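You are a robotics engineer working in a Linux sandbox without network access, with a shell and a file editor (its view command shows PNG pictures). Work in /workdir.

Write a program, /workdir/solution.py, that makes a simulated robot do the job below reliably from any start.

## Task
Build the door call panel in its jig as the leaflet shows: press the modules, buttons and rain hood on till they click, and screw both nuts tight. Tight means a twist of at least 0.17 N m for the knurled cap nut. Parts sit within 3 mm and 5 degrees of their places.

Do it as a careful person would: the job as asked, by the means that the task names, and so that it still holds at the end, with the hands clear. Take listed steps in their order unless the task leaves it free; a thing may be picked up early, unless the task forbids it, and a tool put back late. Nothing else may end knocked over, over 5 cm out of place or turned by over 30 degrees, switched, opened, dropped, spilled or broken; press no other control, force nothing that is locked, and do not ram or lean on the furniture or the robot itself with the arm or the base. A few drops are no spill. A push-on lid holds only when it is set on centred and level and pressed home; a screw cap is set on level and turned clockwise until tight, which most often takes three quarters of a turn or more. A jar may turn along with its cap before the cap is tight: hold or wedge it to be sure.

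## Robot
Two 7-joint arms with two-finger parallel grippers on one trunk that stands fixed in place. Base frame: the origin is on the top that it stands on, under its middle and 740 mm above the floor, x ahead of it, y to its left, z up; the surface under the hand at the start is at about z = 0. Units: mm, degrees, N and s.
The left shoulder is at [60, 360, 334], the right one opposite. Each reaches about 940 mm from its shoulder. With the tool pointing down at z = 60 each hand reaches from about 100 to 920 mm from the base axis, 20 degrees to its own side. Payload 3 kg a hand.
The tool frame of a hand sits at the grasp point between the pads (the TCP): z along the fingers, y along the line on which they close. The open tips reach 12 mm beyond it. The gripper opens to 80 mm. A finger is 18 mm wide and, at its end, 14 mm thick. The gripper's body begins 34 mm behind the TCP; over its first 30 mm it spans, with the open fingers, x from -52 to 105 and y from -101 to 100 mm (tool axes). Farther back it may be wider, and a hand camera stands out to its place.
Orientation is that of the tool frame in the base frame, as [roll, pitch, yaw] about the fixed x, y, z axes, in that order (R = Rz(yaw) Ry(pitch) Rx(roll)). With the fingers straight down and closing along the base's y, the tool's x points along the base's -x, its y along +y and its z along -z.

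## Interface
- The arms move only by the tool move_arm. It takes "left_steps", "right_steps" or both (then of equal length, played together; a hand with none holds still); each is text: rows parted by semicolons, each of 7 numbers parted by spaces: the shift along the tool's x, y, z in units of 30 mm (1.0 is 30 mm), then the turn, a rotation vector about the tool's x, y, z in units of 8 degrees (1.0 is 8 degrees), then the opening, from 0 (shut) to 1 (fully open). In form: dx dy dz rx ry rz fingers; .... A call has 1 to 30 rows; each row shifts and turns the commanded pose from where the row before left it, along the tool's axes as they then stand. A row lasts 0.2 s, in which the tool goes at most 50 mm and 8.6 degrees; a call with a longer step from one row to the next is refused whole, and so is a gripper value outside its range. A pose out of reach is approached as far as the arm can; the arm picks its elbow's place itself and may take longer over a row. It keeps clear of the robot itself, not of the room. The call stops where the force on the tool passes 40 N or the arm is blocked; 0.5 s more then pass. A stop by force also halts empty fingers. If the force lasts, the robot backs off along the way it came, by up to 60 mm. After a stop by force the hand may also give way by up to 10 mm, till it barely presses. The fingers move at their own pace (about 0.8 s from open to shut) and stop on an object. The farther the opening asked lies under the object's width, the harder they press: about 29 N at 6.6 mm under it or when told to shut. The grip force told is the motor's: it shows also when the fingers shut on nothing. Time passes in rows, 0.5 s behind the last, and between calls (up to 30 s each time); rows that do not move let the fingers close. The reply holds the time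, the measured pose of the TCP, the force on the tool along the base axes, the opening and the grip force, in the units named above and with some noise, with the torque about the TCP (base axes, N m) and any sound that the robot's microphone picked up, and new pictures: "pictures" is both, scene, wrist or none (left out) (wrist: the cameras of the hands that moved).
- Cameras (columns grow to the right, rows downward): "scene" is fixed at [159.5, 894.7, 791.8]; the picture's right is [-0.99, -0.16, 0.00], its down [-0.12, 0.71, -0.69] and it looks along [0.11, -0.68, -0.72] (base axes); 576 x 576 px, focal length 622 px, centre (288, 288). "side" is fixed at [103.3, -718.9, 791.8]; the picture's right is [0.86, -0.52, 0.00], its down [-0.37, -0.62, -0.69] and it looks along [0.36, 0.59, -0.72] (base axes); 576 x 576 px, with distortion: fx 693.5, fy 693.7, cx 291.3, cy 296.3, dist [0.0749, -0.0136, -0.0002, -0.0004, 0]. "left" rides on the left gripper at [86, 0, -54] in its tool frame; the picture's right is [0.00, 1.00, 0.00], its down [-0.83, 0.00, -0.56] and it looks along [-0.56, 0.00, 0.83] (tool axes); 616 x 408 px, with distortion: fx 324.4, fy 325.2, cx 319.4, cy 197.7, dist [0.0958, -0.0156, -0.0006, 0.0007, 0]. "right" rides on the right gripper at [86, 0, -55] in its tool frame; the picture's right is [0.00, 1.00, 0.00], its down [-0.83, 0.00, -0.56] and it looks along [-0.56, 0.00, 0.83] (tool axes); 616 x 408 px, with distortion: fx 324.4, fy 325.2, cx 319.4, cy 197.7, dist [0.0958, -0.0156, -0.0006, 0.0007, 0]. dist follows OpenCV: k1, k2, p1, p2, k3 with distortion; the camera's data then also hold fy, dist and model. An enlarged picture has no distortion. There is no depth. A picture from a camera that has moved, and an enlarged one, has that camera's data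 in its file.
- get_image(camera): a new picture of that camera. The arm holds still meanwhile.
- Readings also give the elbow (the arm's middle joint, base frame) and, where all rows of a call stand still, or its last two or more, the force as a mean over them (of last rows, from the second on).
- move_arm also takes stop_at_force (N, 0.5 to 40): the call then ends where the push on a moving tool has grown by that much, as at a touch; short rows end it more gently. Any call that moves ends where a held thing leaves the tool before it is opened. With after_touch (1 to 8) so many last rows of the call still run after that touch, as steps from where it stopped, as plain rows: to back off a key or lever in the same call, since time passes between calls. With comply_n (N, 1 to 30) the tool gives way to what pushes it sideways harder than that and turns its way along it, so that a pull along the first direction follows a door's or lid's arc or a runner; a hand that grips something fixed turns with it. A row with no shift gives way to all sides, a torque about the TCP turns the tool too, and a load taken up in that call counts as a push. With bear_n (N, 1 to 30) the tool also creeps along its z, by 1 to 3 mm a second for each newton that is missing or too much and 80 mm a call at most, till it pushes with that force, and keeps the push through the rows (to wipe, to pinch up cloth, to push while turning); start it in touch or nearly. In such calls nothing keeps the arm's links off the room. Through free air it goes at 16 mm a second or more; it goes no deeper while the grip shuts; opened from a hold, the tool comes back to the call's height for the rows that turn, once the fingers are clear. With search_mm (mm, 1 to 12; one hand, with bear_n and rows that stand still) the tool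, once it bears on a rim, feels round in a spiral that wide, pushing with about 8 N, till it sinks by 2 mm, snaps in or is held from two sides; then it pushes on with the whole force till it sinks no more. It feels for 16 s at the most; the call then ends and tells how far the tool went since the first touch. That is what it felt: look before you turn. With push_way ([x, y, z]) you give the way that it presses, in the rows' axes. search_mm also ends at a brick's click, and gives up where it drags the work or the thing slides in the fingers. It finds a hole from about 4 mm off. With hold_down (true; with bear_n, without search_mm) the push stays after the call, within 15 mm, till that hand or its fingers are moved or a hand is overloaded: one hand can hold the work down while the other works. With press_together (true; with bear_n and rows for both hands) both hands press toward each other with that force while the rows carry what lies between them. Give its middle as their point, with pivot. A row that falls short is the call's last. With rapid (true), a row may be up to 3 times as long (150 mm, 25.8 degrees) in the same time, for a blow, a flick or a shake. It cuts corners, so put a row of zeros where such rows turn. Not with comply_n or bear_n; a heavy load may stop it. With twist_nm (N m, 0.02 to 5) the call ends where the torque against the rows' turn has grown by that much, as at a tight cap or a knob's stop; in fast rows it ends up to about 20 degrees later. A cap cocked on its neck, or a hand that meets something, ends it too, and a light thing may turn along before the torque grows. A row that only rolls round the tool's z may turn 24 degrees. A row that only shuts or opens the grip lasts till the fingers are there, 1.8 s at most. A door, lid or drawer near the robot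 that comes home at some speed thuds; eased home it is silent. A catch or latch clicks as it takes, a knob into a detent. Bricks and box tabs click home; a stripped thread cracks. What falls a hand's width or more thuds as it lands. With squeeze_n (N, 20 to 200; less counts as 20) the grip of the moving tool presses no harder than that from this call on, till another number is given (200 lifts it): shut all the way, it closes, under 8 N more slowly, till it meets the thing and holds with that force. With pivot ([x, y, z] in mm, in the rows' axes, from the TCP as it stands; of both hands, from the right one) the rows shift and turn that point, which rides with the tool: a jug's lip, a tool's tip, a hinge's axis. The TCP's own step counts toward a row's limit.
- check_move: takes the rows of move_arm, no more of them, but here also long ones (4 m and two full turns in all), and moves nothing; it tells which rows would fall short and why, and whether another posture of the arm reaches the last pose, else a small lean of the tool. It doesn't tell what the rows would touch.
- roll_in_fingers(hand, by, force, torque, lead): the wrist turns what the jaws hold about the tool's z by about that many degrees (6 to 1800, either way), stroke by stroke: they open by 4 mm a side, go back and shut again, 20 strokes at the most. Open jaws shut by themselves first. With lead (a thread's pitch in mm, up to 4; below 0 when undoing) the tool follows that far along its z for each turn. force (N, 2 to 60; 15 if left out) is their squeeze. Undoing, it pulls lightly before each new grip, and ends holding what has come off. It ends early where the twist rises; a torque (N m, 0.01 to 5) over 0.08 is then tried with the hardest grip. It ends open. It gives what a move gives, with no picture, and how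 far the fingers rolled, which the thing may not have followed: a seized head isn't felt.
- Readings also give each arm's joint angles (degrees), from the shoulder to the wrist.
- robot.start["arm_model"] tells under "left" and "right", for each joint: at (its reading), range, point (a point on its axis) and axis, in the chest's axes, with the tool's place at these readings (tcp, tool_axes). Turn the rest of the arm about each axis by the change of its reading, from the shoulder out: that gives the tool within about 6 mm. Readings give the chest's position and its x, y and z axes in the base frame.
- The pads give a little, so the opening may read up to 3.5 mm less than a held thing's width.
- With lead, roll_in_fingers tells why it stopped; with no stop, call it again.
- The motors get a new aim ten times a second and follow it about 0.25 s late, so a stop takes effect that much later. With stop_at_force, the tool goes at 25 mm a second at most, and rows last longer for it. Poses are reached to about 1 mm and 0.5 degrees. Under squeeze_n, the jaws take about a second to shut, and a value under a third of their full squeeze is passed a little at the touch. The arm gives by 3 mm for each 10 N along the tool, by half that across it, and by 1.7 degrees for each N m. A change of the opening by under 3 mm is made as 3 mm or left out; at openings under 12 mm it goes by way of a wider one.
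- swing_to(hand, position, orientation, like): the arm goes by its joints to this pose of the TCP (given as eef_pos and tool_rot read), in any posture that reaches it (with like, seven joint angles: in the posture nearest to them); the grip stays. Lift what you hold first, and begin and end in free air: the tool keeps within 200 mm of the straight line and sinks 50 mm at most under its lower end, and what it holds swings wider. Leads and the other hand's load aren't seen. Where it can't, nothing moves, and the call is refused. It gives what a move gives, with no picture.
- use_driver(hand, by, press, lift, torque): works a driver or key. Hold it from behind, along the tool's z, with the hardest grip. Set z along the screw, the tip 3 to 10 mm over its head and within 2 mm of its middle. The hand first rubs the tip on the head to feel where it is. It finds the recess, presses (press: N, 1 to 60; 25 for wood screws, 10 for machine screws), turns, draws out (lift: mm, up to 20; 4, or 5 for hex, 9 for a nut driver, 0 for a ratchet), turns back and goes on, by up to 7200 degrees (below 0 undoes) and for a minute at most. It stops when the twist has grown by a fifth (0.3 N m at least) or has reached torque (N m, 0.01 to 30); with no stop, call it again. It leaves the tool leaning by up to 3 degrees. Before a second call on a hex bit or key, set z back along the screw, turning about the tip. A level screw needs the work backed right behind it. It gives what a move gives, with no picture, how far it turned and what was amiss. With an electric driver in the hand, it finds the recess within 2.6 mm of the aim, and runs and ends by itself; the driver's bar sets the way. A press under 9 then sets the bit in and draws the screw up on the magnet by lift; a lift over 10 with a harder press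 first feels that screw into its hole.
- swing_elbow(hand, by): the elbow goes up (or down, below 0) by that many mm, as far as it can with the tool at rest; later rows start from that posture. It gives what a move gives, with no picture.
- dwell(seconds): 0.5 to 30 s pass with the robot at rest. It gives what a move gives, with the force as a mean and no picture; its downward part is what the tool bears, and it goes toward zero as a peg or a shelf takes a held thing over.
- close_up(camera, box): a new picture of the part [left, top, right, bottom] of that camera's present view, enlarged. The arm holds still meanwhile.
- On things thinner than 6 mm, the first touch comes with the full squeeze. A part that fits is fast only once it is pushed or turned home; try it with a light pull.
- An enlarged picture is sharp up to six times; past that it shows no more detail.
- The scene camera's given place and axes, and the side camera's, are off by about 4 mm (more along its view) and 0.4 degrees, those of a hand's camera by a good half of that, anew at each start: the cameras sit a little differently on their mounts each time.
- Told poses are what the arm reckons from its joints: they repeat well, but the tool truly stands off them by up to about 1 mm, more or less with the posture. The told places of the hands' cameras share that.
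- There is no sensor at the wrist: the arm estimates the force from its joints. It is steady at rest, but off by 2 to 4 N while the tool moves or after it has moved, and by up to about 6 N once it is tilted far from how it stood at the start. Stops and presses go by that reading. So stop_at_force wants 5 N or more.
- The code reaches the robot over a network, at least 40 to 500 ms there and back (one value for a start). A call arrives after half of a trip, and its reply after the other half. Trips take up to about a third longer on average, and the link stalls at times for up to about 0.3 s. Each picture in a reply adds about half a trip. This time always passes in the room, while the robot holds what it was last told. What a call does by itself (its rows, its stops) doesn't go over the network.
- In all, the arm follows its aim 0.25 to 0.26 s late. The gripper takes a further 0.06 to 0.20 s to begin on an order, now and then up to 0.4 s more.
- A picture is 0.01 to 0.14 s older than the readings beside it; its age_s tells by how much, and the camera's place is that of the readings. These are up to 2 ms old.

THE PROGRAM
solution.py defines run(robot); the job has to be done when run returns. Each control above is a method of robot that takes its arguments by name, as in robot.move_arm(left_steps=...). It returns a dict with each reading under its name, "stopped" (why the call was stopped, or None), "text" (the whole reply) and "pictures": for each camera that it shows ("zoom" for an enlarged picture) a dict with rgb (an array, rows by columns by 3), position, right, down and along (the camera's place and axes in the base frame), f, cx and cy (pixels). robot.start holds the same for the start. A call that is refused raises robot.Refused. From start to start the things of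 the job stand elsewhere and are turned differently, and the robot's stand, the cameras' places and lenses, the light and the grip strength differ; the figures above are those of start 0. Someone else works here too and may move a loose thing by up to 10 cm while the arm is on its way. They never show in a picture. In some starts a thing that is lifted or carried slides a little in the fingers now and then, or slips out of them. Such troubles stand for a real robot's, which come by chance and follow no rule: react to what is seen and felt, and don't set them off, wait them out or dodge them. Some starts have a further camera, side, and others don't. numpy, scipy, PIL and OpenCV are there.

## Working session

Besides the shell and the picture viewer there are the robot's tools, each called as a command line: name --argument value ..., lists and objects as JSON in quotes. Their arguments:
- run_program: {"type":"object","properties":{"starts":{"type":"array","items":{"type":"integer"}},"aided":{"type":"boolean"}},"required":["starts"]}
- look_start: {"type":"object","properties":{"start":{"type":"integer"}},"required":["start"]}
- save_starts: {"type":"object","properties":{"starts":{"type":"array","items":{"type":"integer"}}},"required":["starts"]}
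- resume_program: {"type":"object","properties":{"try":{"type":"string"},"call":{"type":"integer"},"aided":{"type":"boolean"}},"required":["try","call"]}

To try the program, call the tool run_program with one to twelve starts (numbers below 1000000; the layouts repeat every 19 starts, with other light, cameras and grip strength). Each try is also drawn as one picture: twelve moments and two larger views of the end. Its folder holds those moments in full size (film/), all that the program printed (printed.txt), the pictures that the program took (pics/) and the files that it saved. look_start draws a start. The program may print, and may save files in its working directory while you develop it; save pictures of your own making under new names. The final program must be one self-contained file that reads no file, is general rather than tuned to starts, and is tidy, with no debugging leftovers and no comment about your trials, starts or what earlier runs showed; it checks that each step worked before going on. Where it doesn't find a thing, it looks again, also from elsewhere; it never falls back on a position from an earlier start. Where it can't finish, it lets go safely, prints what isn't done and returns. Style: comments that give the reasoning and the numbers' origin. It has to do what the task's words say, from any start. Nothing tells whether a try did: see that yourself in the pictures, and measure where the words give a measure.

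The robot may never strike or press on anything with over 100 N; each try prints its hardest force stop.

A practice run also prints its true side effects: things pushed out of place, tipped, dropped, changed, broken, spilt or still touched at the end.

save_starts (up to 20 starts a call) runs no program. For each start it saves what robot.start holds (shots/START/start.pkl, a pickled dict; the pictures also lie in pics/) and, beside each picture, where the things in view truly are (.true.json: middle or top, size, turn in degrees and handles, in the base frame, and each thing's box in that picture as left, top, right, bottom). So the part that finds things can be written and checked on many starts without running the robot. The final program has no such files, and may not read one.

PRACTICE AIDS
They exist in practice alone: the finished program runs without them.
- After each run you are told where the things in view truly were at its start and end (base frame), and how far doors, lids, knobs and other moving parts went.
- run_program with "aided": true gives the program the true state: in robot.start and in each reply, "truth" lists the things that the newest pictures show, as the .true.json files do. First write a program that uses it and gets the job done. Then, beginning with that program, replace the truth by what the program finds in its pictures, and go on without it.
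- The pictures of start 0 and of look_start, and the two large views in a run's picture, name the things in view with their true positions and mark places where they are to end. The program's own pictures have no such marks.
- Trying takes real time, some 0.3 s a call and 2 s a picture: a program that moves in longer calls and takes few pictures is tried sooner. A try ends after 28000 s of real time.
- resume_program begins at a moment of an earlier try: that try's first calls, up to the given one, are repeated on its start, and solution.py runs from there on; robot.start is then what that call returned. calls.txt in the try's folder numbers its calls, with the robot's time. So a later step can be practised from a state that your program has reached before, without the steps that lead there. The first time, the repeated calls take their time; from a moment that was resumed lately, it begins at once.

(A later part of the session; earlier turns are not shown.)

View /tmp/ends.png

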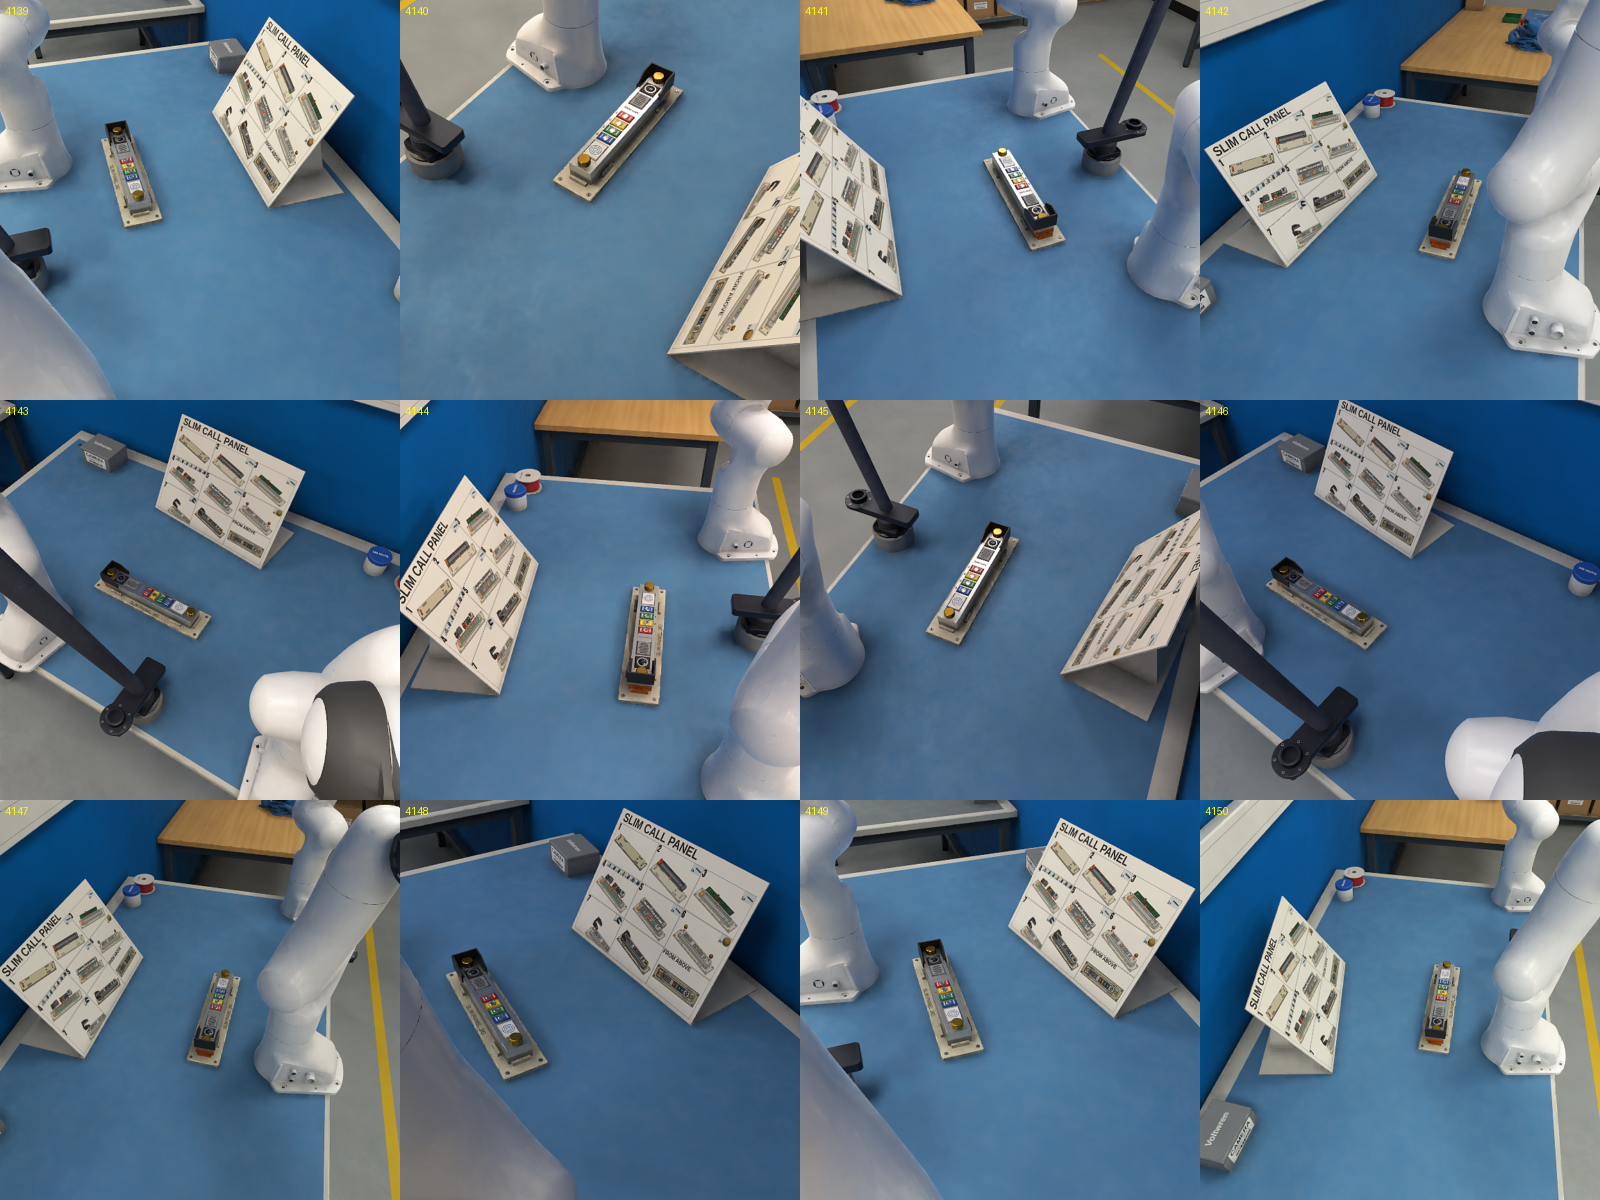

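View /workdir/runs/071_start4150/film.png

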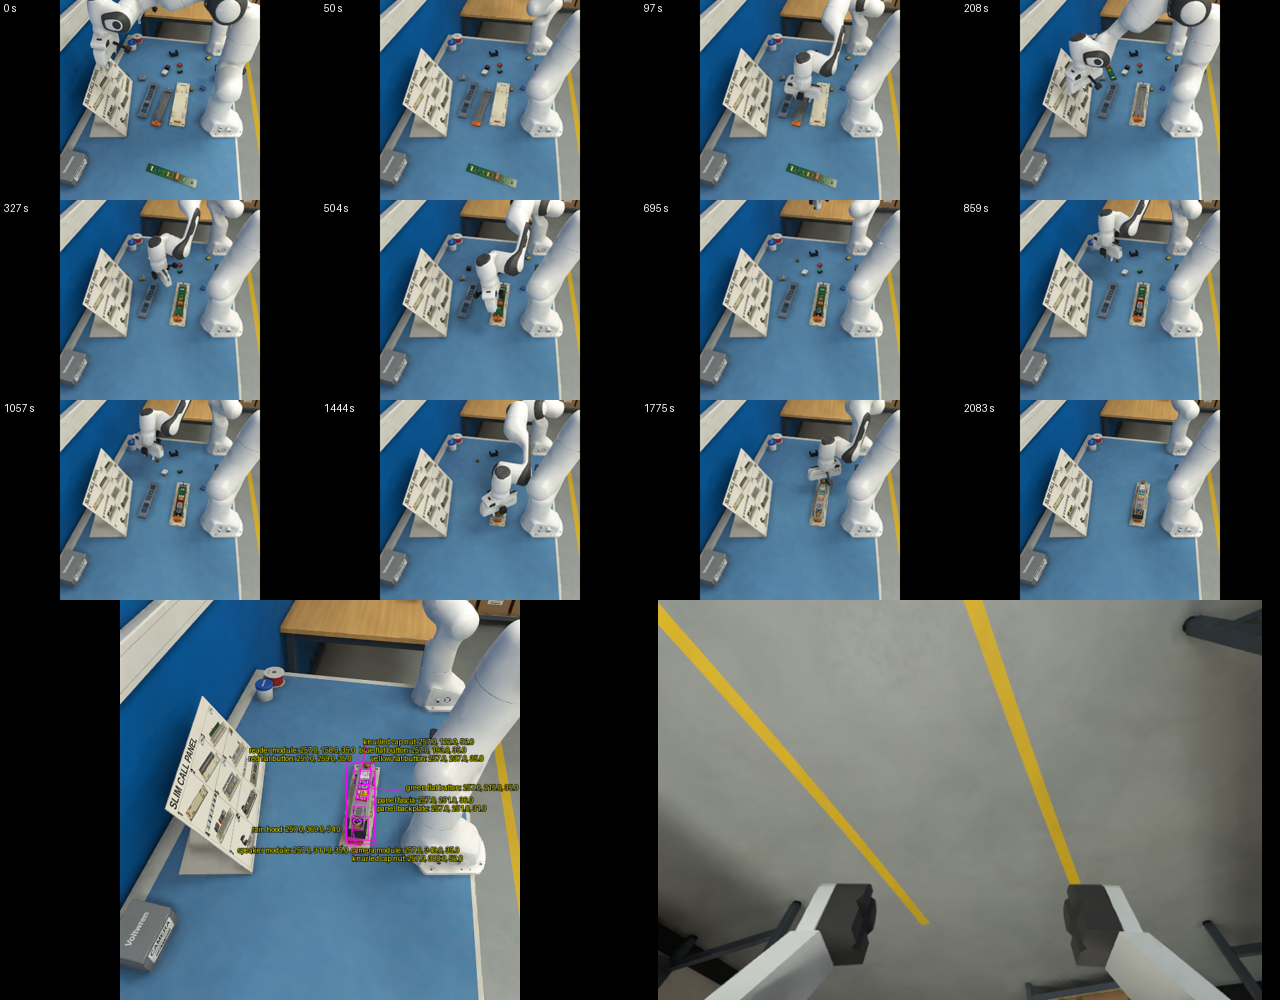

